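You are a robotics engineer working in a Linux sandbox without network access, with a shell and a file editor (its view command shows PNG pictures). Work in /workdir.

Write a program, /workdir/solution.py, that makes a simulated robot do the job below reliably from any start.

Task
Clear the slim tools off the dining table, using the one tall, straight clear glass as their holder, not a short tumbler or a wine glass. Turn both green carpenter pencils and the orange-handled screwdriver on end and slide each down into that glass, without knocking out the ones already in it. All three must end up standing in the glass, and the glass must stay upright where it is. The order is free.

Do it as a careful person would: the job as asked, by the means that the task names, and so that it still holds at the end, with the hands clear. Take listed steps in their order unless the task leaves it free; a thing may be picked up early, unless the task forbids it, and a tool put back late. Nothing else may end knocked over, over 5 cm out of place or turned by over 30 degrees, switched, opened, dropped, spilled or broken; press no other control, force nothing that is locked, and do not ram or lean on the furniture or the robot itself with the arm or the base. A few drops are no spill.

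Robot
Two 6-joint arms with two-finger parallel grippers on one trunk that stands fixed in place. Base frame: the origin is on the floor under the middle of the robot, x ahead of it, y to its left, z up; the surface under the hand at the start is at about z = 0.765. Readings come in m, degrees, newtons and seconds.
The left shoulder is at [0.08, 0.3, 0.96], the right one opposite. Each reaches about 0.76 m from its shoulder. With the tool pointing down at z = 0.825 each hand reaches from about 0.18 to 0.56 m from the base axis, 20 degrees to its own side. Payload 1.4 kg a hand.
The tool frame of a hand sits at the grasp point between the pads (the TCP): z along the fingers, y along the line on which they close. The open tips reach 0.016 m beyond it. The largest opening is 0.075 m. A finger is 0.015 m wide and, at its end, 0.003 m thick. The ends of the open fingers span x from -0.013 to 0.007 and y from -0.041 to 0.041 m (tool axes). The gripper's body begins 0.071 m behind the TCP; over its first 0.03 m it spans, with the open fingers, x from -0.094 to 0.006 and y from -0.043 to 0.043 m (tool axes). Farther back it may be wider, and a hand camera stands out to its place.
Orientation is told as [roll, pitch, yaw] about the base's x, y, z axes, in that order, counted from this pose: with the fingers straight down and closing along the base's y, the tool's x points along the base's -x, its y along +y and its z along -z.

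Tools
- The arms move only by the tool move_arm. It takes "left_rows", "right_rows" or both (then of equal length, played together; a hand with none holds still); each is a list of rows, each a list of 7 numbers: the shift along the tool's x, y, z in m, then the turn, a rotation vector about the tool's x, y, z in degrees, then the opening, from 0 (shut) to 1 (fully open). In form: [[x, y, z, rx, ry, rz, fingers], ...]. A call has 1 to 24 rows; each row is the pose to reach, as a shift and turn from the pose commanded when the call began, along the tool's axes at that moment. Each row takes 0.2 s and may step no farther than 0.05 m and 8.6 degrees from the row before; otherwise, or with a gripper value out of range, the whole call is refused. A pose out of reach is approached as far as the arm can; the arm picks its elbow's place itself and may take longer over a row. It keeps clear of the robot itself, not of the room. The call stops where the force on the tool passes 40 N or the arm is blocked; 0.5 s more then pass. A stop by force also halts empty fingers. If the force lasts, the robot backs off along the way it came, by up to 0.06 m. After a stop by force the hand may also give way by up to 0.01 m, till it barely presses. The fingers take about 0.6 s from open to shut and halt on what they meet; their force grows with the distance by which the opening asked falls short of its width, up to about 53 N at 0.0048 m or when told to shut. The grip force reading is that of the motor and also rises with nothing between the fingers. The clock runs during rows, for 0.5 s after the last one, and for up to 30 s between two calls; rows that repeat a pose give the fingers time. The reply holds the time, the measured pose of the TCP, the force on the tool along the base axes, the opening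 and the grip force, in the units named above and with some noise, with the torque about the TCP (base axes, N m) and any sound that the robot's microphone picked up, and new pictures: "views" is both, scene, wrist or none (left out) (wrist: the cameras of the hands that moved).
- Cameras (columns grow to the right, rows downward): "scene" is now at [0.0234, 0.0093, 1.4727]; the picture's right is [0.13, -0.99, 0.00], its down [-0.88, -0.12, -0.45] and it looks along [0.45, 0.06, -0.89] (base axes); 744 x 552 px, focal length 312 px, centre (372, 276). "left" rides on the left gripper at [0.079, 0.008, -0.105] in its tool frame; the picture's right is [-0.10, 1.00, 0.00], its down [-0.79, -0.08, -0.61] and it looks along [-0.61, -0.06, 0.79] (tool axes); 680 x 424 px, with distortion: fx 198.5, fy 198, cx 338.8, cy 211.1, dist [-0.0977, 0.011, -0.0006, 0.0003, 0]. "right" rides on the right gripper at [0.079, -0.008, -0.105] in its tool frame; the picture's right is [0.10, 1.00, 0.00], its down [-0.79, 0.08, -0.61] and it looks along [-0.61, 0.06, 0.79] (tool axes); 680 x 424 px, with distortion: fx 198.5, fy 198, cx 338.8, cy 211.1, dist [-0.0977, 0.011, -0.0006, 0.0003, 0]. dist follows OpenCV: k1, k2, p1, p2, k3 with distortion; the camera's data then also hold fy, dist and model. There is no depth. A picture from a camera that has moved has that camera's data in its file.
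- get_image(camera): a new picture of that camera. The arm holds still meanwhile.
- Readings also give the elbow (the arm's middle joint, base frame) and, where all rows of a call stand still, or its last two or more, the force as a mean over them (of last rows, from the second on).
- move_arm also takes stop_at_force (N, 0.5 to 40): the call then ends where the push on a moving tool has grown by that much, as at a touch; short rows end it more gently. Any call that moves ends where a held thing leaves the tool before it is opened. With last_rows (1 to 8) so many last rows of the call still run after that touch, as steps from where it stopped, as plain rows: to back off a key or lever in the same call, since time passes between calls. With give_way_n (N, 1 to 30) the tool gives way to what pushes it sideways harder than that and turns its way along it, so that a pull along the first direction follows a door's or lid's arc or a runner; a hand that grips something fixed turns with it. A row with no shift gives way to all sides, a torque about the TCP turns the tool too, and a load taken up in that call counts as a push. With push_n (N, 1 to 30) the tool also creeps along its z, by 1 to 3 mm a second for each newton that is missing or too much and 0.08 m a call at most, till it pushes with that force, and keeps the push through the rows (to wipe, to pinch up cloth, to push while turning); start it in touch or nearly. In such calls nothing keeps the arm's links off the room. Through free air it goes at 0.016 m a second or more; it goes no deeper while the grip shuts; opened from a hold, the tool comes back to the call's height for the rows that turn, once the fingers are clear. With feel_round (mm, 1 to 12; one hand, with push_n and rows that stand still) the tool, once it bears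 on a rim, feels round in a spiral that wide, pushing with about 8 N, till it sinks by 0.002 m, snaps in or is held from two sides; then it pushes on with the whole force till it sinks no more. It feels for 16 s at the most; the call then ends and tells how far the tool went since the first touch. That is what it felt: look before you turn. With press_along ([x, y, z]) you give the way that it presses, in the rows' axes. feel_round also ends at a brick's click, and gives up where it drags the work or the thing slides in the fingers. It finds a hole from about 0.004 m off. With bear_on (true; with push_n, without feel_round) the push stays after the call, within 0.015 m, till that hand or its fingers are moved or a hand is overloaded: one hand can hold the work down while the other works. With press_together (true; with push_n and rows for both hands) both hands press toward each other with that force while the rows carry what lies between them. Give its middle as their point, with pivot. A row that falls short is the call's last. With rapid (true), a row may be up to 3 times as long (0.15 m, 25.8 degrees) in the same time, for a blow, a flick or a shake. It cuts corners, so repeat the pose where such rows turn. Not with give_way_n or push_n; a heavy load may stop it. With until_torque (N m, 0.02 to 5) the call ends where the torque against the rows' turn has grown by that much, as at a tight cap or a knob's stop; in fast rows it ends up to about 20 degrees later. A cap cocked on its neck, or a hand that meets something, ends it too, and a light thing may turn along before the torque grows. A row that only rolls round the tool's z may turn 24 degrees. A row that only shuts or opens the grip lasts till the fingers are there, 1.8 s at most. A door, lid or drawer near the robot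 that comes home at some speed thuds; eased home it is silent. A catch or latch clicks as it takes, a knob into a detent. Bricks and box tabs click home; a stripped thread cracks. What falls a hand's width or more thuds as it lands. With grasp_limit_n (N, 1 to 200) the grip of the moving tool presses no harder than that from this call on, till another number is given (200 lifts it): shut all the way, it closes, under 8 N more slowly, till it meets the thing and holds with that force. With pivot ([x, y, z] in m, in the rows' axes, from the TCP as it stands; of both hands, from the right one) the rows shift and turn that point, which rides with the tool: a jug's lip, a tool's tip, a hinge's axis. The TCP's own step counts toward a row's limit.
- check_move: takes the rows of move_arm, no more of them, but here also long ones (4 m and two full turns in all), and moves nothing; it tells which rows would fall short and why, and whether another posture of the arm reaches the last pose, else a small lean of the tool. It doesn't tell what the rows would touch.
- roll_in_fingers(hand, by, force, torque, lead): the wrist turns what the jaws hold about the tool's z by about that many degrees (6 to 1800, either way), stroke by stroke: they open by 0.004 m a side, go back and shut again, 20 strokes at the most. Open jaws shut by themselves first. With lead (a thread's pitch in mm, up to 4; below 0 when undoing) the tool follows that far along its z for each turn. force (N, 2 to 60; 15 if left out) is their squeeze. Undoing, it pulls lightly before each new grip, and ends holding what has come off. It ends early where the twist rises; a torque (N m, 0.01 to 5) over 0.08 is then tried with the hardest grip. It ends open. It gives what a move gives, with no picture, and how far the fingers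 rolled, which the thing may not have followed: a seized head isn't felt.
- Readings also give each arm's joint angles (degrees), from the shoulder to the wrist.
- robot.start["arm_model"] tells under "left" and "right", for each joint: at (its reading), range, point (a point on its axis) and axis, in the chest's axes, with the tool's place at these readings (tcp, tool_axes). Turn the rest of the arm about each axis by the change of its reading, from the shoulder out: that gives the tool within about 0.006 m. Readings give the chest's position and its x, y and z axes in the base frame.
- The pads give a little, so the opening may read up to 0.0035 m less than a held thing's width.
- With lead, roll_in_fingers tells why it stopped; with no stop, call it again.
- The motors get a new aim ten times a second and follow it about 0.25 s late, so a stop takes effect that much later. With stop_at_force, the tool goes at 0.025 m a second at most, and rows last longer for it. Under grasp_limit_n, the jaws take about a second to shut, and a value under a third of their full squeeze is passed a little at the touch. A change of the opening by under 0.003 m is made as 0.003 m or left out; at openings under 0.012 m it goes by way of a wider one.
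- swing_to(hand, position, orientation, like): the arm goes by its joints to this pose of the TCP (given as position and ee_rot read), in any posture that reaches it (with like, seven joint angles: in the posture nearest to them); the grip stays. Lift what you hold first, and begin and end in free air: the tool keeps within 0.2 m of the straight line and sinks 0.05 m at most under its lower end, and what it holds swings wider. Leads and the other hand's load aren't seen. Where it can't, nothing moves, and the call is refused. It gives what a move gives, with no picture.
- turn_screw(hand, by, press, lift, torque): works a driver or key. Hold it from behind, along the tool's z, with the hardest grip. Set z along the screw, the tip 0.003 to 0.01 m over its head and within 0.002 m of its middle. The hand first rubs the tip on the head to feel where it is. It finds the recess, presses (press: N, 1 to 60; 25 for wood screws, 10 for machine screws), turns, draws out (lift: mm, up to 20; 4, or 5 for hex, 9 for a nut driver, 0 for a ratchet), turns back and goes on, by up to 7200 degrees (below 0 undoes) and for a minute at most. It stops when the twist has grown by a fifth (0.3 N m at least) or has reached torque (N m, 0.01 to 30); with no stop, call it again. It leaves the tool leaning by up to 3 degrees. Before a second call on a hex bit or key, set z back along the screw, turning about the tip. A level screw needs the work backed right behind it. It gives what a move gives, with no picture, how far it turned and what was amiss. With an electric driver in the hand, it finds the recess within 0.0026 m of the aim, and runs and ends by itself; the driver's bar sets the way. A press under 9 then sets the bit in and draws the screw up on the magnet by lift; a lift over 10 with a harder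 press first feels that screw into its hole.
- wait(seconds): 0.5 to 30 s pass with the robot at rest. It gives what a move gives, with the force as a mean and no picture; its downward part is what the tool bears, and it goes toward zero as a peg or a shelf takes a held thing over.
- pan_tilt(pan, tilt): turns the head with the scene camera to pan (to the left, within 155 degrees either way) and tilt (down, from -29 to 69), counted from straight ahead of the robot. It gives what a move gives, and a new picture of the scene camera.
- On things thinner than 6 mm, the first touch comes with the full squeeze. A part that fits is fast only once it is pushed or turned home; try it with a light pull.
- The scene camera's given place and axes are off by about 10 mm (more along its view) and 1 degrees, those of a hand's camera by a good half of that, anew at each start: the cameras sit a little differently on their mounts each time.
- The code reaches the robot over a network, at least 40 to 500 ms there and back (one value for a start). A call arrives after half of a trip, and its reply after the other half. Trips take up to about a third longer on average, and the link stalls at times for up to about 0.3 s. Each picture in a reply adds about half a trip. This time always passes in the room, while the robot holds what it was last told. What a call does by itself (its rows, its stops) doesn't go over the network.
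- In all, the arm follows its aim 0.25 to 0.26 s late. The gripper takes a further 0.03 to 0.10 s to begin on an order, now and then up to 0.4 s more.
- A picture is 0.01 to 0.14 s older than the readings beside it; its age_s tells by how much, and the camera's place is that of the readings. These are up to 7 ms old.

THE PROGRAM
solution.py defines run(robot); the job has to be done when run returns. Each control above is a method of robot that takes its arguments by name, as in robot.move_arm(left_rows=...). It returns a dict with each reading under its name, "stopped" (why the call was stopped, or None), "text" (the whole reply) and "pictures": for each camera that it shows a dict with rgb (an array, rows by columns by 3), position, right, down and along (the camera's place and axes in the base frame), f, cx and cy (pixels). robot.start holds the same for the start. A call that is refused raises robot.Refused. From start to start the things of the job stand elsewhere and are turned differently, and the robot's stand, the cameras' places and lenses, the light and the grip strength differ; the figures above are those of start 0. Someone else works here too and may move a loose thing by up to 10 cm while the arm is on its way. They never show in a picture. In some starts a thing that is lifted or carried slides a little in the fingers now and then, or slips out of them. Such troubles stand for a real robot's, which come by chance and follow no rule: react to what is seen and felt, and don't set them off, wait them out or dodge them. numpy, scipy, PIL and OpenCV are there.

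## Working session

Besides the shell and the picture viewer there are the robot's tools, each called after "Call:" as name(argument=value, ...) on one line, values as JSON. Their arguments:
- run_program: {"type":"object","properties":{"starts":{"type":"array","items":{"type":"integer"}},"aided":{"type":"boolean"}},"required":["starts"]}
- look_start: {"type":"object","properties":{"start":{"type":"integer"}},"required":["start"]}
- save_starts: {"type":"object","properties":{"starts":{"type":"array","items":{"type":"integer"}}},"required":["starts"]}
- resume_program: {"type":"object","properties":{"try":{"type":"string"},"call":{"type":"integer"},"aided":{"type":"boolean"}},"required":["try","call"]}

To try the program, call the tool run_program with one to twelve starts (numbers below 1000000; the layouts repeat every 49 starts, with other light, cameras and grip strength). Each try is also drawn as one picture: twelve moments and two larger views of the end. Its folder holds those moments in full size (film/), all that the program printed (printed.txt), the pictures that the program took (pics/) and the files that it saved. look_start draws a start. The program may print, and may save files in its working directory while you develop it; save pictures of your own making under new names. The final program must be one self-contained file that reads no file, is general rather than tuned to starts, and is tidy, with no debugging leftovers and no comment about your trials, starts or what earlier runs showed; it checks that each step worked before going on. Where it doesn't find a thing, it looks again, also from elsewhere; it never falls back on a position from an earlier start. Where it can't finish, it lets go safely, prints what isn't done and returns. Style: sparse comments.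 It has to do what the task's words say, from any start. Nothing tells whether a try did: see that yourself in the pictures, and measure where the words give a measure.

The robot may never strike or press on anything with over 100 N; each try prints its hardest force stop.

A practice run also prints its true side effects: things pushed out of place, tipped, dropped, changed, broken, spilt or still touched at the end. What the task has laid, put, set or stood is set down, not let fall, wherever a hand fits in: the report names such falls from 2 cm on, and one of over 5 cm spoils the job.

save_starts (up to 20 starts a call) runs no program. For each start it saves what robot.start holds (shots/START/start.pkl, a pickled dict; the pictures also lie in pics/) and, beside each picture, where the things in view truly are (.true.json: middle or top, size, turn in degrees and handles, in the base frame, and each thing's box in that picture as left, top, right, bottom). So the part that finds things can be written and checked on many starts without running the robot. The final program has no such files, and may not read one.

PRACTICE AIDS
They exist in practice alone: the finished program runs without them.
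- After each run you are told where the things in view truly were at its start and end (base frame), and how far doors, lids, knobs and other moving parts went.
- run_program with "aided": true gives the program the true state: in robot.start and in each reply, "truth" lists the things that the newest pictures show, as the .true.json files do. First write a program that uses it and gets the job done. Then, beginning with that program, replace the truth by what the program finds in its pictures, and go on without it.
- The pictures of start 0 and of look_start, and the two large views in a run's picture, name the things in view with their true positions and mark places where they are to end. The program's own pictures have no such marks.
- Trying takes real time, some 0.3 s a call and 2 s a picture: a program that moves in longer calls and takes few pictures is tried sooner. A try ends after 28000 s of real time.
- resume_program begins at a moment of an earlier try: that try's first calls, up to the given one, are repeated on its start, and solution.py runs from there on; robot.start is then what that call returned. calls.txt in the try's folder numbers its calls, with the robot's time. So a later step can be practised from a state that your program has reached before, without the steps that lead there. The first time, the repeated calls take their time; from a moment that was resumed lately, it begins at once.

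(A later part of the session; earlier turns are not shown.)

Call:
run_program(starts=[149,122,175,176,136,238,142,144,150,155,160,166])

```text
start 149: the program ran to its end; ended at 612 s after 276 calls; force stops 0; side effects: none; picture: runs/033_start149/film.png
truly, at the start (base frame, m): carpenter pencil middle [0.57, -0.048, 0.768], turned 26.0 degrees; tall glass middle [0.481, 0.089, 0.84], turned 64.0 degrees; carpenter pencil middle [0.783, -0.216, 0.768], turned -165.0 degrees; cross screwdriver middle [0.476, 0.279, 0.78], turned -30.0 degrees; blue-rimmed plate middle [0.661, 0.449, 0.786], turned 134.0 degrees; blue-rimmed plate middle [0.66, 0.449, 0.78], turned 136.0 degrees; blue-rimmed plate middle [0.66, 0.449, 0.773], turned 136.0 degrees
truly, at the end (base frame, m): carpenter pencil middle [0.479, 0.084, 0.847], turned 107.0 degrees; tall glass middle [0.481, 0.089, 0.84], turned 64.0 degrees; carpenter pencil middle [0.489, 0.082, 0.847], turned 146.0 degrees; cross screwdriver middle [0.486, 0.098, 0.879], turned 120.0 degrees
Setback: the pencil is no longer where it was
All three stand in the glass.

start 122: the program ran to its end; ended at 624 s after 230 calls; force stops 0; side effects: none; picture: runs/033_start122/film.png
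truly, at the start (base frame, m): carpenter pencil middle [0.475, -0.067, 0.768], turned -45.0 degrees; tall glass middle [0.517, 0.063, 0.84], turned -30.0 degrees; carpenter pencil middle [0.292, -0.197, 0.768], turned 170.0 degrees; cross screwdriver middle [0.738, 0.25, 0.78], turned 160.0 degrees; vegetable oil bottle middle [0.328, -0.52, 0.905], turned 56.0 degrees; bottle tray middle [0.233, -0.615, 0.775], turned 45.0 degrees; wine glass middle [0.51, -0.675, 0.852], turned 48.0 degrees; condiment bottle middle [0.204, -0.645, 0.885], turned 40.0 degrees; tumbler middle [0.647, -0.632, 0.813], turned 51.0 degrees; tumbler middle [0.715, -0.572, 0.813], turned 51.0 degrees; wine glass middle [0.451, -0.733, 0.852], turned 47.0 degrees; tumbler middle [0.779, -0.505, 0.813], turned 47.0 degrees
truly, at the end (base frame, m): tall glass middle [0.517, 0.063, 0.84], turned -30.0 degrees; carpenter pencil middle [0.527, 0.077, 0.848], turned -65.0 degrees; cross screwdriver middle [0.517, 0.054, 0.879], turned 165.0 degrees; lid middle [0.328, -0.52, 1.036], turned 56.0 degrees; lid middle [0.266, -0.583, 1.06], turned 64.0 degrees
All three stand in the glass.

start 175: the program ran to its end; ended at 644 s after 286 calls; force stops 0; side effects: none; picture: runs/033_start175/film.png
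truly, at the start (base frame, m): carpenter pencil middle [0.336, 0.129, 0.768], turned 19.0 degrees; tall glass middle [0.318, 0.24, 0.84], turned -39.0 degrees; carpenter pencil middle [0.567, 0.122, 0.768], turned 73.0 degrees; cross screwdriver middle [0.207, 0.518, 0.78], turned -5.0 degrees; blue-rimmed plate middle [0.414, 0.697, 0.786], turned 134.0 degrees; blue-rimmed plate middle [0.413, 0.696, 0.78], turned 136.0 degrees; blue-rimmed plate middle [0.413, 0.697, 0.773], turned 136.0 degrees; tumbler middle [0.687, 0.602, 0.813], turned 136.0 degrees; vegetable oil bottle middle [0.768, 0.081, 0.905], turned 146.0 degrees; tumbler middle [0.753, 0.532, 0.813], turned 137.0 degrees
truly, at the end (base frame, m): carpenter pencil middle [0.319, 0.253, 0.847], turned -39.0 degrees; tall glass middle [0.318, 0.24, 0.84], turned -39.0 degrees; carpenter pencil middle [0.328, 0.245, 0.846], turned -63.0 degrees; cross screwdriver middle [0.311, 0.239, 0.877], turned -33.0 degrees
Setback: the pencil is not in the fingers
All three stand in the glass.

start 176: the program ran to its end; ended at 517 s after 221 calls; force stops 0; side effects: none; picture: runs/033_start176/film.png
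truly, at the start (base frame, m): carpenter pencil middle [0.233, -0.13, 0.768], turned -102.0 degrees; tall glass middle [0.321, -0.195, 0.84], turned -148.0 degrees; carpenter pencil middle [0.225, -0.384, 0.768], turned 123.0 degrees; cross screwdriver middle [0.526, 0.05, 0.78], turned 171.0 degrees; blue-rimmed plate middle [0.626, -0.414, 0.786], turned 44.0 degrees; blue-rimmed plate middle [0.625, -0.413, 0.78], turned 46.0 degrees; blue-rimmed plate middle [0.626, -0.413, 0.773], turned 46.0 degrees; tumbler middle [0.531, -0.687, 0.813], turned 46.0 degrees
truly, at the end (base frame, m): tall glass middle [0.321, -0.195, 0.84], turned -148.0 degrees; carpenter pencil middle [0.318, -0.189, 0.847], turned -105.0 degrees; cross screwdriver middle [0.317, -0.195, 0.877], turned -40.0 degrees
All three stand in the glass.

start 136: the program ran to its end; ended at 463 s after 192 calls; force stops 0; side effects: none; picture: runs/033_start136/film.png
truly, at the start (base frame, m): carpenter pencil middle [0.501, -0.152, 0.768], turned -54.0 degrees; tall glass middle [0.433, -0.004, 0.84], turned 106.0 degrees; carpenter pencil middle [0.322, -0.19, 0.768], turned 118.0 degrees; cross screwdriver middle [0.593, 0.22, 0.78], turned 79.0 degrees; vegetable oil bottle middle [0.187, -0.591, 0.905], turned 56.0 degrees; tumbler middle [0.638, -0.576, 0.813], turned 47.0 degrees; tumbler middle [0.708, -0.51, 0.813], turned 46.0 degrees; tumbler middle [0.574, -0.643, 0.813], turned 51.0 degrees; blue-rimmed plate middle [0.803, -0.237, 0.786], turned 44.0 degrees; tumbler middle [0.505, -0.703, 0.813], turned 51.0 degrees; blue-rimmed plate middle [0.802, -0.236, 0.78], turned 46.0 degrees; blue-rimmed plate middle [0.803, -0.236, 0.773], turned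 46.0 degrees; wine glass middle [0.369, -0.746, 0.852], turned 48.0 degrees
truly, at the end (base frame, m): tall glass middle [0.433, -0.004, 0.84], turned 105.0 degrees; cross screwdriver middle [0.426, -0.003, 0.876], turned -50.0 degrees
All three stand in the glass.

start 238: the program ran to its end; ended at 583 s after 259 calls; force stops 0; side effects: none; picture: runs/033_start238/film.png
truly, at the start (base frame, m): carpenter pencil middle [0.215, -0.35, 0.768], turned -27.0 degrees; tall glass middle [0.301, -0.188, 0.84], turned -39.0 degrees; carpenter pencil middle [0.087, -0.51, 0.768], turned -3.0 degrees; cross screwdriver middle [0.474, -0.158, 0.78], turned -79.0 degrees; blue-rimmed plate middle [0.697, -0.414, 0.786], turned 44.0 degrees; blue-rimmed plate middle [0.696, -0.413, 0.78], turned 46.0 degrees; blue-rimmed plate middle [0.697, -0.413, 0.773], turned 46.0 degrees; tumbler middle [0.602, -0.687, 0.813], turned 46.0 degrees
truly, at the end (base frame, m): carpenter pencil middle [0.31, -0.178, 0.847], turned 57.0 degrees; tall glass middle [0.301, -0.188, 0.84], turned -39.0 degrees; carpenter pencil middle [0.308, -0.187, 0.847], turned -163.0 degrees; cross screwdriver middle [0.296, -0.184, 0.876], turned -75.0 degrees
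Setback: the right arm was stopped: stopped in row 10 (right hand): the held thing left the tool; the commanded pose is now the measured one
All three stand in the glass.

start 142: the program ran to its end; ended at 582 s after 225 calls; force stops 0; side effects: none; picture: runs/033_start142/film.png
truly, at the start (base frame, m): carpenter pencil middle [0.426, -0.093, 0.768], turned -23.0 degrees; tall glass middle [0.475, 0.075, 0.84], turned 123.0 degrees; carpenter pencil middle [0.348, -0.199, 0.768], turned 75.0 degrees; cross screwdriver middle [0.572, 0.21, 0.78], turned 24.0 degrees; vegetable oil bottle middle [0.328, -0.45, 0.905], turned 56.0 degrees; elderflower bottle middle [0.266, -0.512, 0.918], turned 64.0 degrees; bottle tray middle [0.233, -0.544, 0.775], turned 45.0 degrees; wine glass middle [0.51, -0.605, 0.852], turned 48.0 degrees; condiment bottle middle [0.204, -0.574, 0.885], turned 40.0 degrees; wine glass middle [0.451, -0.662, 0.852], turned 47.0 degrees; tumbler middle [0.647, -0.562, 0.813], turned 51.0 degrees; tumbler middle [0.715, -0.502, 0.813], turned 51.0 degrees; wine glass middle [0.569, -0.664, 0.852], turned 49.0 degrees; tumbler middle [0.779, -0.434, 0.813], turned 47.0 degrees; wine glass middle [0.512, -0.722, 0.852], turned 44.0 degrees
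truly, at the end (base frame, m): carpenter pencil middle [0.474, 0.081, 0.846], turned -59.0 degrees; tall glass middle [0.475, 0.075, 0.84], turned 123.0 degrees; carpenter pencil middle [0.479, 0.089, 0.847], turned 73.0 degrees; cross screwdriver middle [0.475, 0.074, 0.877], turned -67.0 degrees; lid middle [0.328, -0.45, 1.036], turned 56.0 degrees; lid middle [0.266, -0.512, 1.06], turned 64.0 degrees
All three stand in the glass.

start 144: the program ran to its end; ended at 646 s after 288 calls; force stops 0; side effects: none; picture: runs/033_start144/film.png
truly, at the start (base frame, m): carpenter pencil middle [0.688, -0.053, 0.768], turned 55.0 degrees; tall glass middle [0.53, 0.034, 0.84], turned -102.0 degrees; carpenter pencil middle [0.729, -0.262, 0.768], turned 156.0 degrees; cross screwdriver middle [0.315, 0.319, 0.78], turned 3.0 degrees; blue-rimmed plate middle [0.661, 0.449, 0.786], turned 134.0 degrees; blue-rimmed plate middle [0.66, 0.449, 0.78], turned 136.0 degrees; blue-rimmed plate middle [0.66, 0.449, 0.773], turned 136.0 degrees
truly, at the end (base frame, m): carpenter pencil middle [0.535, 0.022, 0.847], turned 111.0 degrees; tall glass middle [0.53, 0.034, 0.84], turned -102.0 degrees; carpenter pencil middle [0.536, 0.031, 0.847], turned 151.0 degrees; cross screwdriver middle [0.52, 0.034, 0.879], turned 88.0 degrees
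All three stand in the glass.

start 150: the program ran to its end; ended at 449 s after 218 calls; force stops 0; side effects: none; picture: runs/033_start150/film.png
truly, at the start (base frame, m): carpenter pencil middle [0.289, -0.198, 0.768], turned -151.0 degrees; tall glass middle [0.453, -0.026, 0.84], turned -12.0 degrees; carpenter pencil middle [0.333, -0.331, 0.768], turned -31.0 degrees; cross screwdriver middle [0.36, 0.257, 0.78], turned -89.0 degrees; vegetable oil bottle middle [0.6, -0.636, 0.905], turned 101.0 degrees; lid middle [0.6, -0.636, 1.036], turned 101.0 degrees
truly, at the end (base frame, m): carpenter pencil middle [0.452, -0.017, 0.847], turned -93.0 degrees; tall glass middle [0.453, -0.026, 0.84], turned -12.0 degrees; carpenter pencil middle [0.461, -0.025, 0.846], turned -87.0 degrees; cross screwdriver middle [0.453, -0.032, 0.879], turned 163.0 degrees
Setback: the pencil is no longer where it was
All three stand in the glass.

start 155: the program ran to its end; ended at 597 s after 243 calls; force stops 0; side effects: none; picture: runs/033_start155/film.png
truly, at the start (base frame, m): carpenter pencil middle [0.48, -0.168, 0.768], turned 101.0 degrees; tall glass middle [0.425, 0.074, 0.84], turned 116.0 degrees; carpenter pencil middle [0.374, -0.373, 0.768], turned -25.0 degrees; cross screwdriver middle [0.431, 0.229, 0.78], turned 57.0 degrees; vegetable oil bottle middle [0.55, -0.536, 0.905], turned 101.0 degrees; lid middle [0.55, -0.536, 1.036], turned 101.0 degrees; elderflower bottle middle [0.55, -0.624, 0.918], turned 109.0 degrees; blue-rimmed plate middle [0.735, 0.15, 0.786], turned 89.0 degrees; blue-rimmed plate middle [0.734, 0.15, 0.78], turned 91.0 degrees; blue-rimmed plate middle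 [0.734, 0.151, 0.773], turned 91.0 degrees; lid middle [0.55, -0.624, 1.06], turned 109.0 degrees; bottle tray middle [0.55, -0.67, 0.775], turned 90.0 degrees; condiment bottle middle [0.55, -0.712, 0.885], turned 85.0 degrees; wine glass middle [0.788, -0.517, 0.852], turned 93.0 degrees
truly, at the end (base frame, m): tall glass middle [0.425, 0.074, 0.84], turned 116.0 degrees; cross screwdriver middle [0.417, 0.072, 0.877], turned -48.0 degrees
All three stand in the glass.

start 160: the program ran to its end; ended at 441 s after 199 calls; force stops 0; side effects: none; picture: runs/033_start160/film.png
truly, at the start (base frame, m): carpenter pencil middle [0.321, -0.239, 0.768], turned -7.0 degrees; tall glass middle [0.459, -0.191, 0.84], turned 176.0 degrees; carpenter pencil middle [0.361, -0.41, 0.768], turned -164.0 degrees; cross screwdriver middle [0.265, 0.177, 0.78], turned 130.0 degrees; vegetable oil bottle middle [0.55, -0.536, 0.905], turned 101.0 degrees; lid middle [0.55, -0.536, 1.036], turned 101.0 degrees; elderflower bottle middle [0.55, -0.624, 0.918], turned 109.0 degrees; blue-rimmed plate middle [0.735, 0.15, 0.786], turned 89.0 degrees; blue-rimmed plate middle [0.734, 0.15, 0.78], turned 91.0 degrees; blue-rimmed plate middle [0.734, 0.151, 0.773], turned 91.0 degrees; lid middle [0.55, -0.624, 1.06], turned 109.0 degrees; bottle tray middle [0.55, -0.67, 0.775], turned 90.0 degrees; condiment bottle middle [0.55, -0.712, 0.885], turned 85.0 degrees; wine glass middle [0.788, -0.517, 0.852], turned 93.0 degrees
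truly, at the end (base frame, m): carpenter pencil middle [0.467, -0.184, 0.847], turned -135.0 degrees; tall glass middle [0.459, -0.191, 0.84], turned 176.0 degrees; carpenter pencil middle [0.454, -0.177, 0.847], turned -140.0 degrees; cross screwdriver middle [0.449, -0.202, 0.879], turned -62.0 degrees
All three stand in the glass.

start 166: the program ran to its end; ended at 478 s after 207 calls; force stops 0; side effects: none; picture: runs/033_start166/film.png
truly, at the start (base frame, m): carpenter pencil middle [0.316, -0.134, 0.768], turned 98.0 degrees; tall glass middle [0.583, 0.093, 0.84], turned 13.0 degrees; carpenter pencil middle [0.416, -0.322, 0.768], turned 109.0 degrees; cross screwdriver middle [0.368, 0.296, 0.78], turned 6.0 degrees; vegetable oil bottle middle [0.6, -0.536, 0.905], turned 101.0 degrees; lid middle [0.6, -0.536, 1.036], turned 101.0 degrees; elderflower bottle middle [0.6, -0.624, 0.918], turned 109.0 degrees; lid middle [0.6, -0.624, 1.06], turned 109.0 degrees; blue-rimmed plate middle [0.785, 0.15, 0.786], turned 89.0 degrees; blue-rimmed plate middle [0.784, 0.15, 0.78], turned 91.0 degrees; blue-rimmed plate middle [0.784, 0.151, 0.773], turned 91.0 degrees; bottle tray middle [0.6, -0.67, 0.775], turned 90.0 degrees
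truly, at the end (base frame, m): carpenter pencil middle [0.588, 0.101, 0.846], turned -64.0 degrees; tall glass middle [0.583, 0.093, 0.84], turned 13.0 degrees; carpenter pencil middle [0.574, 0.099, 0.847], turned -91.0 degrees; cross screwdriver middle [0.576, 0.087, 0.877], turned -24.0 degrees
All three stand in the glass.
```

```bash
cd /workdir; cat dev/zoom.py; ls runs/033_start136 runs/033_start136/film; ls runs/033_start136/pics | tail -12
```

```text
import sys,glob,json,numpy as np,cv2
# usage: zoom.py run:x,y ...   crops round the glass in the last pictures of a try
rows=[]
for a in sys.argv[1:]:
    run,xy=a.split(':'); g=np.array([*map(float,xy.split(',')),0.86])
    sc=sorted(glob.glob(f'/workdir/runs/{run}/pics/*_scene.png'))
    files=sc[-3:]
    num=[int(f.split('/')[-1][:3]) for f in sc]
    tri=[i for i in range(len(sc)-2) if num[i+2]==num[i]+2]
    files=sc[tri[-2]:tri[-2]+3]+files
    row=[]
    for f in files:
        j=json.load(open(f[:-4]+'.json')); im=cv2.imread(f)
        d=g-np.array(j['position']); l=np.array([d@j['right'],d@j['down'],d@j['along']])
        n=l[:2]/l[2]
        if 'dist' in j and j['dist']: r2=n@n; n=n*(1+j['dist'][0]*r2+j['dist'][1]*r2*r2)
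        p=n*j['f']+[j['cx'],j['cy']]; h=int(0.12*j['f']/np.linalg.norm(d))
        c=cv2.getRectSubPix(im,(2*h,2*h),tuple(map(float,p)))
        c=cv2.resize(c,(260,260),interpolation=cv2.INTER_CUBIC)
        cv2.putText(c,run[4:]+' '+f.split('/')[-1][:-4],(3,14),0,0.45,(0,255,255),1)
        row.append(c)
    rows.append(np.hstack(row))
cv2.imwrite('/workdir/dev/a.png',np.vstack(rows))
runs/033_start136:
calls.txt
film
film.png
pics
printed.txt
solution.py

runs/033_start136/film:
00_0s.png
01_24s.png
02_71s.png
03_107s.png
04_144s.png
05_185s.png
06_229s.png
07_300s.png
08_361s.png
09_420s.png
10_451s.png
11_463s.png
197_scene.json
197_scene.png
198_left.json
198_left.png
214_scene.json
214_scene.png
215_scene.json
215_scene.png
216_scene.json
216_scene.png
218_scene.json
218_scene.png
```

View /workdir/runs/033_start136/film.png

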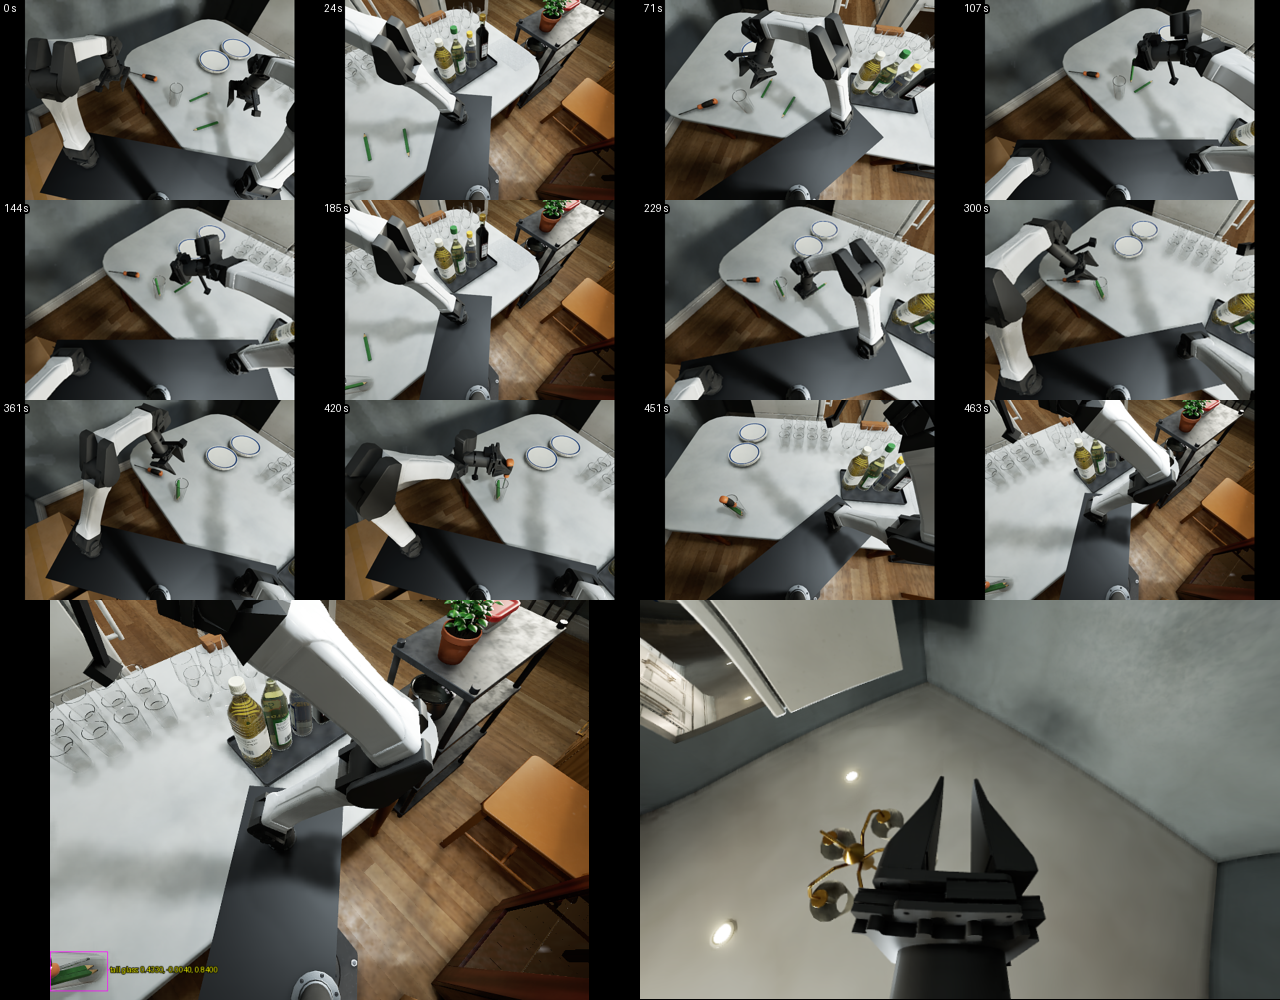

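```bash
cd /workdir; OMP_NUM_THREADS=1 python3 dev/zoom.py 033_start122:0.517,0.063 033_start176:0.321,-0.195 033_start136:0.433,-0.004 033_start155:0.425,0.074; grep -h "tall glass" -m1 /dev/null; ls runs | grep 300021
```

```text
029_start300021
```

View /workdir/dev/a.png

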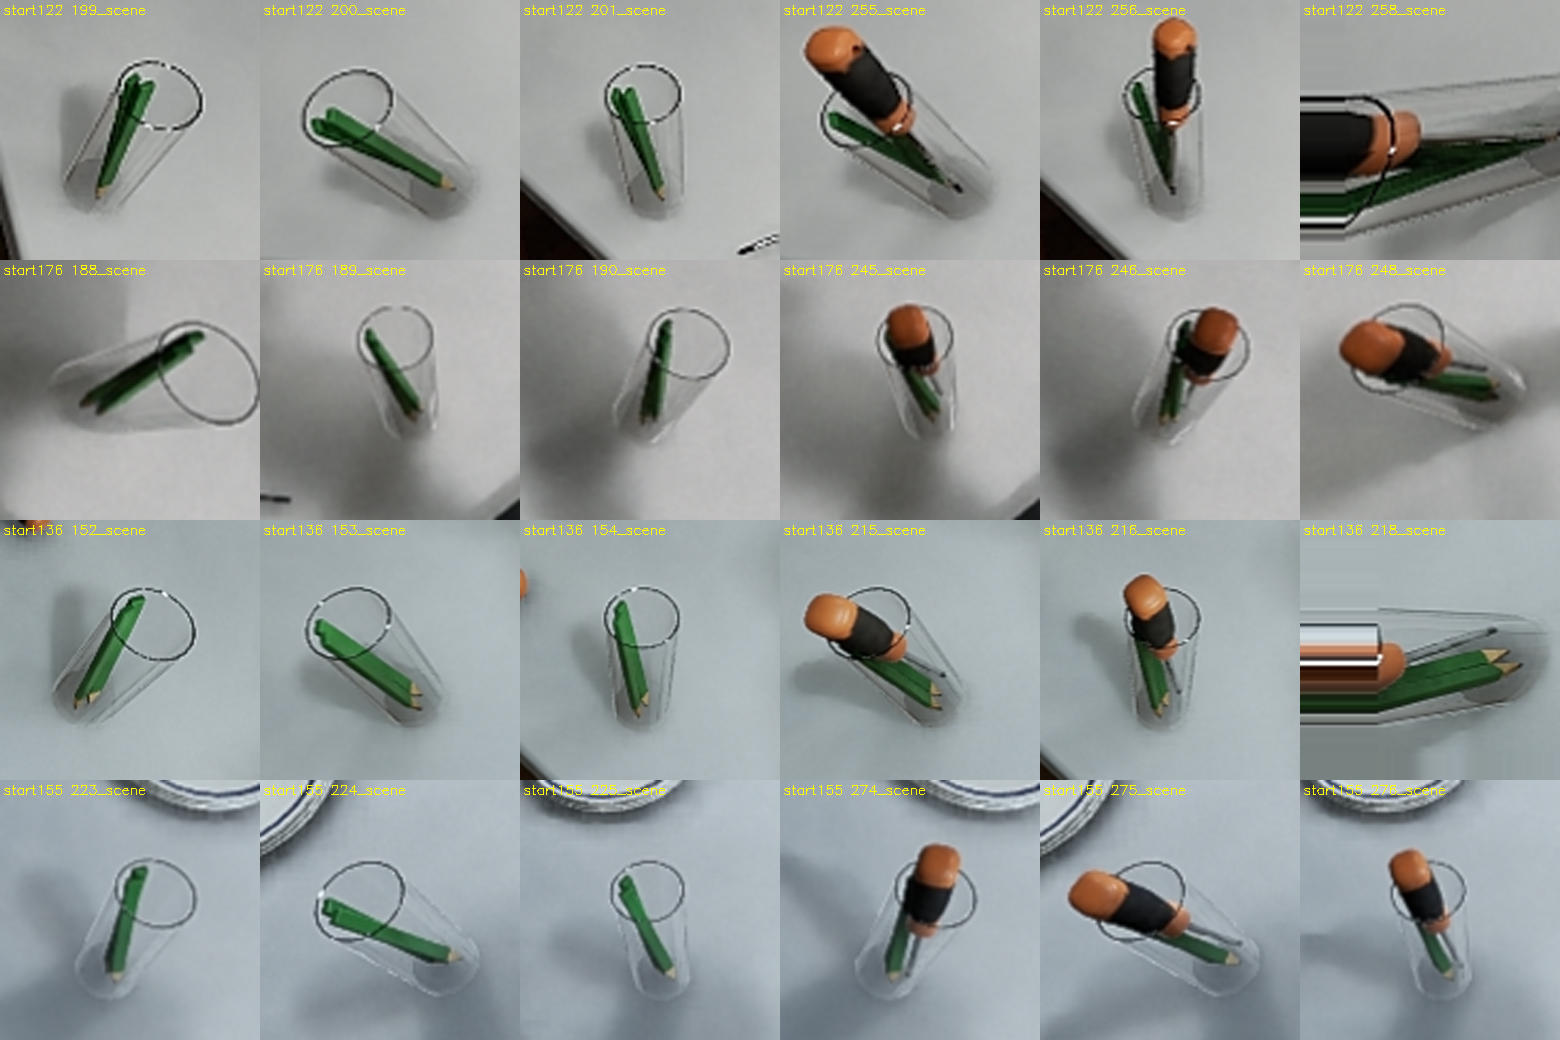

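```bash
cd /workdir; for r in 238 175; do echo == $r; grep -n -i "left the tool\|stopped" runs/033_start$r/calls.txt | head -5 | cut -c1-250; head -3 runs/033_start$r/calls.txt | cut -c1-200; done; python3 -c "
import random
random.seed(5)
L=[0,1,4,5,6,7,9,10,11,12,14,15]
print([49*random.randint(10,20000)+l for l in L])
L=[16,17,18,20,21,22,23,25,26,27,30,31]
print([49*random.randint(10,20000)+l for l in L])
L=[32,33,34,35,36,37,39,40,41,43,45,47]
print([49*random.randint(10,20000)+l for l in L])
L=[48,42,2,24,28,29,38,44,46,42,45,48]
print([49*random.randint(10,20000)+l for l in L])
"
```

```text
== 238
1 5.4 s move_arm
2 10.7 s move_arm
3 12.7 s pan_tilt
== 175
1 5.4 s move_arm
2 10.8 s move_arm
3 12.0 s pan_tilt
[410620, 576143, 851526, 47045, 748089, 400337, 83750, 252311, 182242, 597420, 753634, 396376]
[611830, 873540, 164217, 922004, 400841, 21533, 348462, 655841, 449258, 292851, 625809, 256742]
[116015, 223326, 714748, 203924, 212843, 3369, 9055, 336817, 346471, 266799, 267830, 465008]
[504111, 319865, 866273, 329304, 292166, 316618, 615821, 480244, 35130, 580447, 666690, 267000]
```

Call:
run_program(starts=[410620,576143,851526,47045,748089,400337,83750,252311,182242,597420,753634,396376])

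```text
start 410620: the program ran to its end; ended at 594 s after 271 calls; force stops 0; side effects: none; picture: runs/034_start410620/film.png
truly, at the start (base frame, m): carpenter pencil middle [0.249, -0.041, 0.768], turned -12.0 degrees; tall glass middle [0.377, 0.213, 0.84], turned 84.0 degrees; carpenter pencil middle [0.286, -0.272, 0.768], turned -42.0 degrees; cross screwdriver middle [0.398, 0.379, 0.78], turned -1.0 degrees; vegetable oil bottle middle [0.55, -0.586, 0.905], turned 101.0 degrees; elderflower bottle middle [0.55, -0.674, 0.918], turned 109.0 degrees; blue-rimmed plate middle [0.735, 0.1, 0.786], turned 89.0 degrees; blue-rimmed plate middle [0.734, 0.1, 0.78], turned 91.0 degrees; blue-rimmed plate middle [0.734, 0.101, 0.773], turned 91.0 degrees
truly, at the end (base frame, m): tall glass middle [0.377, 0.213, 0.84], turned 84.0 degrees; cross screwdriver middle [0.368, 0.209, 0.879], turned 35.0 degrees
Setback: the left arm was stopped: stopped in row 7 (left hand): the held thing left the tool; the commanded pose is now the measured one
Setback: the left arm was stopped: stopped in row 4 (left hand): the held thing left the tool; the commanded pose is now the measured one
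All three stand in the glass.

start 576143: the program ran to its end; ended at 669 s after 296 calls; force stops 0; side effects: none; picture: runs/034_start576143/film.png
truly, at the start (base frame, m): carpenter pencil middle [0.094, -0.48, 0.768], turned 147.0 degrees; tall glass middle [0.224, -0.233, 0.84], turned 108.0 degrees; carpenter pencil middle [0.151, -0.575, 0.768], turned -132.0 degrees; cross screwdriver middle [0.409, -0.092, 0.78], turned 58.0 degrees; blue-rimmed plate middle [0.697, -0.414, 0.786], turned 44.0 degrees; blue-rimmed plate middle [0.696, -0.413, 0.78], turned 46.0 degrees; blue-rimmed plate middle [0.697, -0.413, 0.773], turned 46.0 degrees; tumbler middle [0.602, -0.687, 0.813], turned 46.0 degrees
truly, at the end (base frame, m): carpenter pencil middle [0.225, -0.245, 0.847], turned -100.0 degrees; tall glass middle [0.224, -0.233, 0.84], turned 108.0 degrees; carpenter pencil middle [0.211, -0.237, 0.847], turned 89.0 degrees; cross screwdriver middle [0.226, -0.229, 0.879], turned 56.0 degrees
All three stand in the glass.

start 851526: the program ran to its end; ended at 710 s after 291 calls; force stops 0; side effects: none; picture: runs/034_start851526/film.png
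truly, at the start (base frame, m): carpenter pencil middle [0.307, 0.074, 0.768], turned 120.0 degrees; tall glass middle [0.513, 0.3, 0.84], turned 0.0 degrees; carpenter pencil middle [0.5, -0.072, 0.768], turned -27.0 degrees; cross screwdriver middle [0.334, 0.313, 0.78], turned -180.0 degrees; vegetable oil bottle middle [0.6, -0.536, 0.905], turned 101.0 degrees; elderflower bottle middle [0.6, -0.624, 0.918], turned 109.0 degrees; blue-rimmed plate middle [0.785, 0.15, 0.786], turned 89.0 degrees; blue-rimmed plate middle [0.784, 0.15, 0.78], turned 91.0 degrees; blue-rimmed plate middle [0.784, 0.151, 0.773], turned 91.0 degrees; bottle tray middle [0.6, -0.67, 0.775], turned 90.0 degrees
truly, at the end (base frame, m): carpenter pencil middle [0.511, 0.29, 0.847], turned 101.0 degrees; tall glass middle [0.513, 0.3, 0.84], turned 0.0 degrees; carpenter pencil middle [0.525, 0.294, 0.847], turned 134.0 degrees; cross screwdriver middle [0.514, 0.307, 0.879], turned 126.0 degrees
Setback: the pencil is no longer where it was
Setback: the left arm was stopped: stopped in row 5 (left hand): the held thing left the tool; the commanded pose is now the measured one
Setback: the left arm was stopped: stopped in row 5 (left hand): the held thing left the tool; the commanded pose is now the measured one
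All three stand in the glass.

start 47045: the program ran to its end; ended at 440 s after 215 calls; force stops 0; side effects: none; picture: runs/034_start47045/film.png
truly, at the start (base frame, m): carpenter pencil middle [0.313, -0.059, 0.768], turned 135.0 degrees; tall glass middle [0.334, 0.164, 0.84], turned -38.0 degrees; carpenter pencil middle [0.422, -0.152, 0.768], turned 4.0 degrees; cross screwdriver middle [0.37, 0.32, 0.78], turned 2.0 degrees; vegetable oil bottle middle [0.6, -0.586, 0.905], turned 101.0 degrees; elderflower bottle middle [0.6, -0.674, 0.918], turned 109.0 degrees; blue-rimmed plate middle [0.785, 0.1, 0.786], turned 89.0 degrees; blue-rimmed plate middle [0.784, 0.1, 0.78], turned 91.0 degrees
truly, at the end (base frame, m): carpenter pencil middle [0.329, 0.175, 0.847], turned -67.0 degrees; tall glass middle [0.334, 0.163, 0.84], turned -37.0 degrees; carpenter pencil middle [0.336, 0.151, 0.847], turned 163.0 degrees; cross screwdriver middle [0.327, 0.161, 0.879], turned 122.0 degrees
All three stand in the glass.

start 748089: the program ran to its end; ended at 339 s after 178 calls; force stops 0; side effects: none; picture: runs/034_start748089/film.png
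truly, at the start (base frame, m): carpenter pencil middle [0.381, -0.154, 0.768], turned 146.0 degrees; tall glass middle [0.479, -0.019, 0.84], turned -56.0 degrees; carpenter pencil middle [0.455, -0.349, 0.768], turned -101.0 degrees; cross screwdriver middle [0.575, 0.194, 0.78], turned -61.0 degrees; vegetable oil bottle middle [0.6, -0.536, 0.905], turned 101.0 degrees; lid middle [0.6, -0.536, 1.036], turned 101.0 degrees; elderflower bottle middle [0.6, -0.624, 0.918], turned 109.0 degrees; lid middle [0.6, -0.624, 1.06], turned 109.0 degrees; blue-rimmed plate middle [0.785, 0.15, 0.786], turned 89.0 degrees; blue-rimmed plate middle [0.784, 0.15, 0.78], turned 91.0 degrees; blue-rimmed plate middle [0.784, 0.151, 0.773], turned 91.0 degrees; bottle tray middle [0.6, -0.67, 0.775], turned 90.0 degrees
truly, at the end (base frame, m): carpenter pencil middle [0.481, -0.007, 0.847], turned -120.0 degrees; tall glass middle [0.479, -0.019, 0.84], turned -56.0 degrees; carpenter pencil middle [0.489, -0.018, 0.847], turned -124.0 degrees; cross screwdriver middle [0.469, -0.017, 0.876], turned -94.0 degrees
All three stand in the glass.

start 400337: the program ran to its end; ended at 434 s after 216 calls; force stops 0; side effects: none; picture: runs/034_start400337/film.png
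truly, at the start (base frame, m): carpenter pencil middle [0.364, -0.239, 0.768], turned 14.0 degrees; tall glass middle [0.399, -0.119, 0.84], turned -108.0 degrees; carpenter pencil middle [0.367, -0.445, 0.768], turned -115.0 degrees; cross screwdriver middle [0.342, 0.153, 0.78], turned -1.0 degrees; vegetable oil bottle middle [0.6, -0.586, 0.905], turned 101.0 degrees; lid middle [0.6, -0.586, 1.036], turned 101.0 degrees; elderflower bottle middle [0.6, -0.674, 0.918], turned 109.0 degrees; blue-rimmed plate middle [0.785, 0.1, 0.786], turned 89.0 degrees
truly, at the end (base frame, m): tall glass middle [0.399, -0.119, 0.84], turned -108.0 degrees; cross screwdriver middle [0.387, -0.118, 0.878], turned -114.0 degrees
Setback: the screwdriver is no longer where it was
All three stand in the glass.

start 83750: the program ran to its end; ended at 414 s after 207 calls; force stops 0; side effects: none; picture: runs/034_start83750/film.png
truly, at the start (base frame, m): carpenter pencil middle [0.372, -0.013, 0.768], turned -180.0 degrees; tall glass middle [0.445, 0.056, 0.84], turned 173.0 degrees; carpenter pencil middle [0.295, -0.058, 0.768], turned -12.0 degrees; cross screwdriver middle [0.453, 0.5, 0.78], turned 136.0 degrees; vegetable oil bottle middle [0.6, -0.486, 0.905], turned 101.0 degrees; lid middle [0.6, -0.486, 1.036], turned 101.0 degrees; elderflower bottle middle [0.6, -0.574, 0.918], turned 109.0 degrees; bottle tray middle [0.6, -0.62, 0.775], turned 90.0 degrees; blue-rimmed plate middle [0.785, 0.2, 0.786], turned 89.0 degrees; blue-rimmed plate middle [0.784, 0.2, 0.78], turned 91.0 degrees; blue-rimmed plate middle [0.784, 0.201, 0.773], turned 91.0 degrees; condiment bottle middle [0.6, -0.662, 0.885], turned 85.0 degrees
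truly, at the end (base frame, m): carpenter pencil middle [0.449, 0.053, 0.846], turned -140.0 degrees; tall glass middle [0.445, 0.056, 0.84], turned 173.0 degrees; carpenter pencil middle [0.451, 0.066, 0.847], turned 70.0 degrees; cross screwdriver middle [0.434, 0.055, 0.879], turned 95.0 degrees
All three stand in the glass.

start 252311: the program ran to its end; ended at 533 s after 239 calls; force stops 1, the hardest at 40 N; side effects: none; picture: runs/034_start252311/film.png
truly, at the start (base frame, m): carpenter pencil middle [0.344, -0.164, 0.768], turned -91.0 degrees; tall glass middle [0.406, 0.11, 0.84], turned -2.0 degrees; carpenter pencil middle [0.39, -0.281, 0.768], turned -94.0 degrees; cross screwdriver middle [0.44, 0.297, 0.78], turned 100.0 degrees; vegetable oil bottle middle [0.6, -0.536, 0.905], turned 101.0 degrees; lid middle [0.6, -0.536, 1.036], turned 101.0 degrees; elderflower bottle middle [0.6, -0.624, 0.918], turned 109.0 degrees; blue-rimmed plate middle [0.785, 0.15, 0.786], turned 89.0 degrees; bottle tray middle [0.6, -0.67, 0.775], turned 90.0 degrees; blue-rimmed plate middle [0.784, 0.15, 0.78], turned 91.0 degrees; blue-rimmed plate middle [0.784, 0.151, 0.773], turned 91.0 degrees
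truly, at the end (base frame, m): carpenter pencil middle [0.408, 0.121, 0.847], turned -85.0 degrees; tall glass middle [0.406, 0.11, 0.84], turned -2.0 degrees; carpenter pencil middle [0.414, 0.111, 0.846], turned -114.0 degrees; cross screwdriver middle [0.404, 0.101, 0.879], turned 132.0 degrees
Setback: the left arm was stopped: stopped in row 3 (left hand): the force on the tool passed its limit at 40 N (the readings are from after the stop); the commanded pose is now the measured one
All three stand in the glass.

start 182242: the program ran to its end; ended at 459 s after 205 calls; force stops 0; side effects: none; picture: runs/034_start182242/film.png
truly, at the start (base frame, m): carpenter pencil middle [0.426, -0.043, 0.768], turned -18.0 degrees; tall glass middle [0.497, 0.224, 0.84], turned 164.0 degrees; carpenter pencil middle [0.52, -0.166, 0.768], turned 85.0 degrees; cross screwdriver middle [0.429, 0.314, 0.78], turned -179.0 degrees; vegetable oil bottle middle [0.6, -0.586, 0.905], turned 101.0 degrees; elderflower bottle middle [0.6, -0.674, 0.918], turned 109.0 degrees; blue-rimmed plate middle [0.785, 0.1, 0.786], turned 89.0 degrees; blue-rimmed plate middle [0.784, 0.1, 0.78], turned 91.0 degrees
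truly, at the end (base frame, m): carpenter pencil middle [0.489, 0.223, 0.846], turned 61.0 degrees; tall glass middle [0.499, 0.224, 0.84], turned 162.0 degrees; carpenter pencil middle [0.502, 0.235, 0.847], turned -53.0 degrees; cross screwdriver middle [0.505, 0.219, 0.878], turned 59.0 degrees
Setback: the right arm was stopped: stopped in row 5 (right hand): the held thing left the tool; the commanded pose is now the measured one
All three stand in the glass.

start 597420: the program ran to its end; ended at 383 s after 188 calls; force stops 0; side effects: none; picture: runs/034_start597420/film.png
truly, at the start (base frame, m): carpenter pencil middle [0.366, -0.076, 0.768], turned 83.0 degrees; tall glass middle [0.527, 0.047, 0.84], turned 113.0 degrees; carpenter pencil middle [0.342, -0.232, 0.768], turned -172.0 degrees; cross screwdriver middle [0.359, 0.375, 0.78], turned -43.0 degrees; vegetable oil bottle middle [0.55, -0.486, 0.905], turned 101.0 degrees; elderflower bottle middle [0.55, -0.574, 0.918], turned 109.0 degrees; blue-rimmed plate middle [0.735, 0.2, 0.786], turned 89.0 degrees; blue-rimmed plate middle [0.734, 0.2, 0.78], turned 91.0 degrees; blue-rimmed plate middle [0.734, 0.201, 0.773], turned 91.0 degrees; bottle tray middle [0.55, -0.62, 0.775], turned 90.0 degrees; condiment bottle middle [0.55, -0.662, 0.885], turned 85.0 degrees; wine glass middle [0.788, -0.467, 0.852], turned 93.0 degrees
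truly, at the end (base frame, m): carpenter pencil middle [0.533, 0.057, 0.847], turned -118.0 degrees; tall glass middle [0.527, 0.047, 0.84], turned 112.0 degrees; carpenter pencil middle [0.52, 0.056, 0.847], turned -100.0 degrees; cross screwdriver middle [0.519, 0.05, 0.877], turned -63.0 degrees
All three stand in the glass.

start 753634: the program ran to its end; ended at 549 s after 257 calls; force stops 0; side effects: none; picture: runs/034_start753634/film.png
truly, at the start (base frame, m): carpenter pencil middle [0.434, -0.166, 0.768], turned 63.0 degrees; tall glass middle [0.402, 0.09, 0.84], turned -131.0 degrees; carpenter pencil middle [0.396, -0.375, 0.768], turned 139.0 degrees; cross screwdriver middle [0.38, 0.189, 0.78], turned 12.0 degrees; vegetable oil bottle middle [0.6, -0.536, 0.905], turned 101.0 degrees; lid middle [0.6, -0.536, 1.036], turned 101.0 degrees; elderflower bottle middle [0.6, -0.624, 0.918], turned 109.0 degrees; lid middle [0.6, -0.624, 1.06], turned 109.0 degrees; blue-rimmed plate middle [0.785, 0.15, 0.786], turned 89.0 degrees; blue-rimmed plate middle [0.784, 0.15, 0.78], turned 91.0 degrees; blue-rimmed plate middle [0.784, 0.151, 0.773], turned 91.0 degrees; bottle tray middle [0.6, -0.67, 0.775], turned 90.0 degrees
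truly, at the end (base frame, m): carpenter pencil middle [0.406, 0.099, 0.847], turned -138.0 degrees; tall glass middle [0.402, 0.09, 0.84], turned -132.0 degrees; carpenter pencil middle [0.4, 0.095, 0.847], turned -90.0 degrees; cross screwdriver middle [0.396, 0.087, 0.877], turned -18.0 degrees
Setback: the pencil is no longer where it was
All three stand in the glass.

start 396376: the program ran to its end; ended at 316 s after 173 calls; force stops 0; side effects: none; picture: runs/034_start396376/film.png
truly, at the start (base frame, m): carpenter pencil middle [0.41, -0.112, 0.768], turned -176.0 degrees; tall glass middle [0.426, -0.005, 0.84], turned 28.0 degrees; carpenter pencil middle [0.423, -0.373, 0.768], turned -155.0 degrees; cross screwdriver middle [0.343, 0.236, 0.78], turned 78.0 degrees; vegetable oil bottle middle [0.55, -0.486, 0.905], turned 101.0 degrees; elderflower bottle middle [0.55, -0.574, 0.918], turned 109.0 degrees; blue-rimmed plate middle [0.735, 0.2, 0.786], turned 89.0 degrees; blue-rimmed plate middle [0.734, 0.2, 0.78], turned 91.0 degrees; blue-rimmed plate middle [0.734, 0.201, 0.773], turned 91.0 degrees; bottle tray middle [0.55, -0.62, 0.775], turned 90.0 degrees; condiment bottle middle [0.55, -0.662, 0.885], turned 85.0 degrees; wine glass middle [0.788, -0.467, 0.852], turned 93.0 degrees
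truly, at the end (base frame, m): carpenter pencil middle [0.427, 0.007, 0.847], turned -96.0 degrees; tall glass middle [0.426, -0.005, 0.84], turned 27.0 degrees; carpenter pencil middle [0.424, 0.0, 0.847], turned -74.0 degrees; cross screwdriver middle [0.42, -0.008, 0.877], turned -17.0 degrees
All three stand in the glass.
```

```bash
cd /workdir; OMP_NUM_THREADS=1 python3 dev/zoom.py 034_start410620:0.377,0.213 034_start400337:0.399,-0.119; cat runs/034_start252311/calls.txt | awk '{printf "%s %s %s %s | ", $1,$2,$4,$5} END{print ""}' | cut -c1-7000; ls runs/034_start252311/pics | grep png | tr '\n' ' '; cat runs/034_start252311/printed.txt
```

```text
1 5.4 move_arm  | 2 10.7 move_arm  | 3 12.3 pan_tilt  | 4 14.6 pan_tilt  | 5 16.4 pan_tilt  | 6 25.3 move_arm  | 7 29.8 move_arm  | 8 32.5 wait  | 9 32.6 get_image  | 10 40.1 move_arm  | 11 44.6 move_arm  | 12 49.5 move_arm  | 13 53.6 move_arm  | 14 56.3 wait  | 15 56.4 get_image  | 16 60.5 move_arm  | 17 63.2 wait  | 18 63.4 get_image  | 19 71.2 move_arm  | 20 71.3 get_image  | 21 74.3 wait  | 22 74.5 get_image  | 23 80.7 move_arm  | 24 83.4 wait  | 25 83.5 get_image  | 26 85.3 move_arm  | 27 88.0 wait  | 28 88.2 get_image  | 29 89.6 move_arm  | 30 90.7 move_arm  | 31 91.8 move_arm  | 32 93.3 move_arm  | 33 95.0 move_arm  | 34 101.0 move_arm  | 35 103.7 wait  | 36 103.8 get_image  | 37 104.2 get_image  | 38 107.5 move_arm  | 39 110.2 wait  | 40 110.4 get_image  | 41 110.7 get_image  | 42 112.3 move_arm  | 43 113.7 move_arm  | 44 114.9 move_arm  | 45 116.2 move_arm  | 46 117.5 move_arm  | 47 118.6 move_arm  | 48 121.3 wait  | 49 121.4 get_image  | 50 121.8 get_image  | 51 123.0 move_arm  | 52 124.1 move_arm  | 53 125.2 move_arm  | 54 126.3 move_arm  | 55 127.4 move_arm  | 56 128.5 move_arm  | 57 129.6 move_arm  |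 58 131.1 move_arm  | 59 132.6 move_arm  | 60 134.2 move_arm  | 61 139.9 move_arm  | 62 145.3 move_arm  | 63 149.8 move_arm  | 64 152.4 wait  | 65 152.6 get_image  | 66 158.2 move_arm  | 67 162.7 move_arm  | 68 164.3 pan_tilt  | 69 166.6 pan_tilt  | 70 168.4 pan_tilt  | 71 176.0 move_arm  | 72 177.5 pan_tilt  | 73 180.5 wait  | 74 180.7 get_image  | 75 184.6 move_arm  | 76 187.3 wait  | 77 187.5 get_image  | 78 189.1 move_arm  | 79 191.8 wait  | 80 192.0 get_image  | 81 193.4 move_arm  | 82 194.5 move_arm  | 83 195.6 move_arm  | 84 197.1 move_arm  | 85 198.8 move_arm  | 86 204.1 move_arm  | 87 206.8 wait  | 88 208.4 pan_tilt  | 89 208.8 get_image  | 90 213.3 move_arm  | 91 215.9 wait  | 92 216.1 get_image  | 93 216.4 get_image  | 94 218.5 move_arm  | 95 219.8 move_arm  | 96 221.1 move_arm  | 97 222.4 move_arm  | 98 223.7 move_arm  | 99 224.9 move_arm  | 100 227.6 wait  | 101 227.8 get_image  | 102 228.1 get_image  | 103 229.7 move_arm  | 104 230.8 move_arm  | 105 232.1 move_arm  | 106 233.2 move_arm  | 107 234.5 move_arm  | 108 235.8 move_arm  | 109 236.8 move_arm  | 110 237.9 move_arm  | 111 239.0 move_arm  | 112 240.5 move_arm  | 113 242.0 move_arm  | 114 243.7 move_arm  | 115 249.4 move_arm  | 116 254.4 move_arm  | 117 258.9 move_arm  | 118 261.6 wait  | 119 261.8 get_image  | 120 267.3 move_arm  | 121 271.8 move_arm  | 122 273.3 pan_tilt  | 123 275.6 pan_tilt  | 124 277.4 pan_tilt  | 125 290.4 move_arm  | 126 294.9 move_arm  | 127 297.6 wait  | 128 297.7 get_image  | 129 300.7 move_arm  | 130 303.4 wait  | 131 303.6 get_image  | 132 318.0 move_arm  | 133 321.5 move_arm  | 134 321.7 get_image  | 135 324.6 wait  | 136 324.8 get_image  | 137 335.9 move_arm  | 138 339.6 move_arm  | 139 342.3 wait  | 140 342.5 get_image  | 141 344.4 move_arm  | 142 347.0 wait  | 143 347.2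 get_image  | 144 348.7 move_arm  | 145 350.2 move_arm  | 146 354.9 move_arm  | 147 359.0 move_arm  | 148 360.7 pan_tilt  | 149 362.9 pan_tilt  | 150 364.8 pan_tilt  | 151 377.3 move_arm  | 152 377.5 get_image  | 153 380.4 wait  | 154 380.6 get_image  | 155 391.6 move_arm  | 156 394.3 wait  | 157 394.5 get_image  | 158 396.2 move_arm  | 159 398.9 wait  | 160 399.0 get_image  | 161 400.3 move_arm  | 162 403.0 wait  | 163 403.2 get_image  | 164 404.6 move_arm  | 165 405.7 move_arm  | 166 406.8 move_arm  | 167 407.9 move_arm  | 168 409.0 move_arm  | 169 410.7 move_arm  | 170 412.4 move_arm  | 171 414.6 move_arm  | 172 417.3 wait  | 173 417.5 get_image  | 174 417.8 get_image  | 175 419.8 move_arm  | 176 421.1 move_arm  | 177 422.2 move_arm  | 178 423.2 move_arm  | 179 424.3 move_arm  | 180 425.4 move_arm  | 181 426.9 move_arm  | 182 428.8 move_arm  | 183 432.8 move_arm  | 184 436.1 move_arm  | 185 437.7 pan_tilt  | 186 440.0 pan_tilt  | 187 441.8 pan_tilt  | 188 450.9 move_arm  | 189 452.5 pan_tilt  | 190 455.4 wait  | 191 455.6 get_image  | 192 460.4 move_arm  | 193 463.0 wait  | 194 463.2 get_image  | 195 464.9 move_arm  | 196 467.6 wait  | 197 467.8 get_image  | 198 469.2 move_arm  | 199 471.9 wait  | 200 472.1 get_image  | 201 473.6 move_arm  | 202 474.7 move_arm  | 203 476.1 move_arm  | 204 477.9 move_arm  | 205 483.4 move_arm  | 206 486.1 wait  | 207 486.3 get_image  | 208 486.6 get_image  | 209 489.5 move_arm  | 210 492.2 wait  | 211 492.3 get_image  | 212 492.6 get_image  | 213 494.6 move_arm  | 214 495.9 move_arm  | 215 497.0 move_arm  | 216 498.3 move_arm  | 217 499.4 move_arm  | 218 500.9 move_arm  | 219 503.5 wait  | 220 503.7 get_image  | 221 504.0 get_image  | 222 505.8 move_arm  | 223 507.1 move_arm  | 224 508.4 move_arm  | 225 509.7 move_arm  | 226 511.0 move_arm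  | 227 512.1 move_arm  | 228 513.3 move_arm  | 229 514.4 move_arm  | 230 515.5 move_arm  | 231 516.6 move_arm  | 232 518.1 move_arm  | 233 519.4 move_arm  | 234 520.9 move_arm  | 235 523.0 move_arm  | 236 527.8 move_arm  | 237 529.1 pan_tilt  | 238 531.4 pan_tilt  | 239 533.1 pan_tilt  | 
000_left.png 000_right.png 000_scene.png 005_scene.png 006_scene.png 007_scene.png 013_left.png 022_right.png 026_right.png 029_scene.png 031_right.png 035_right.png 039_right.png 049_scene.png 050_right.png 054_scene.png 055_right.png 064_scene.png 065_right.png 083_left.png 087_scene.png 088_scene.png 089_scene.png 091_scene.png 093_right.png 097_right.png 100_right.png 109_scene.png 110_right.png 113_scene.png 114_right.png 123_scene.png 124_right.png 143_left.png 147_scene.png 148_scene.png 149_scene.png 154_left.png 157_left.png 161_scene.png 163_left.png 168_left.png 171_left.png 177_scene.png 178_scene.png 179_scene.png 181_scene.png 183_left.png 186_left.png 190_left.png 193_left.png 203_scene.png 204_left.png 215_scene.png 216_scene.png 217_scene.png 219_scene.png 221_left.png 224_left.png 227_left.png 230_left.png 238_scene.png 239_left.png 242_scene.png 243_left.png 251_scene.png 252_left.png 268_scene.png 269_scene.png 270_scene.png Setback: the left arm was stopped: stopped in row 3 (left hand): the force on the tool passed its limit at 40 N (the readings are from after the stop); the commanded pose is now the measured one
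All three stand in the glass.
```

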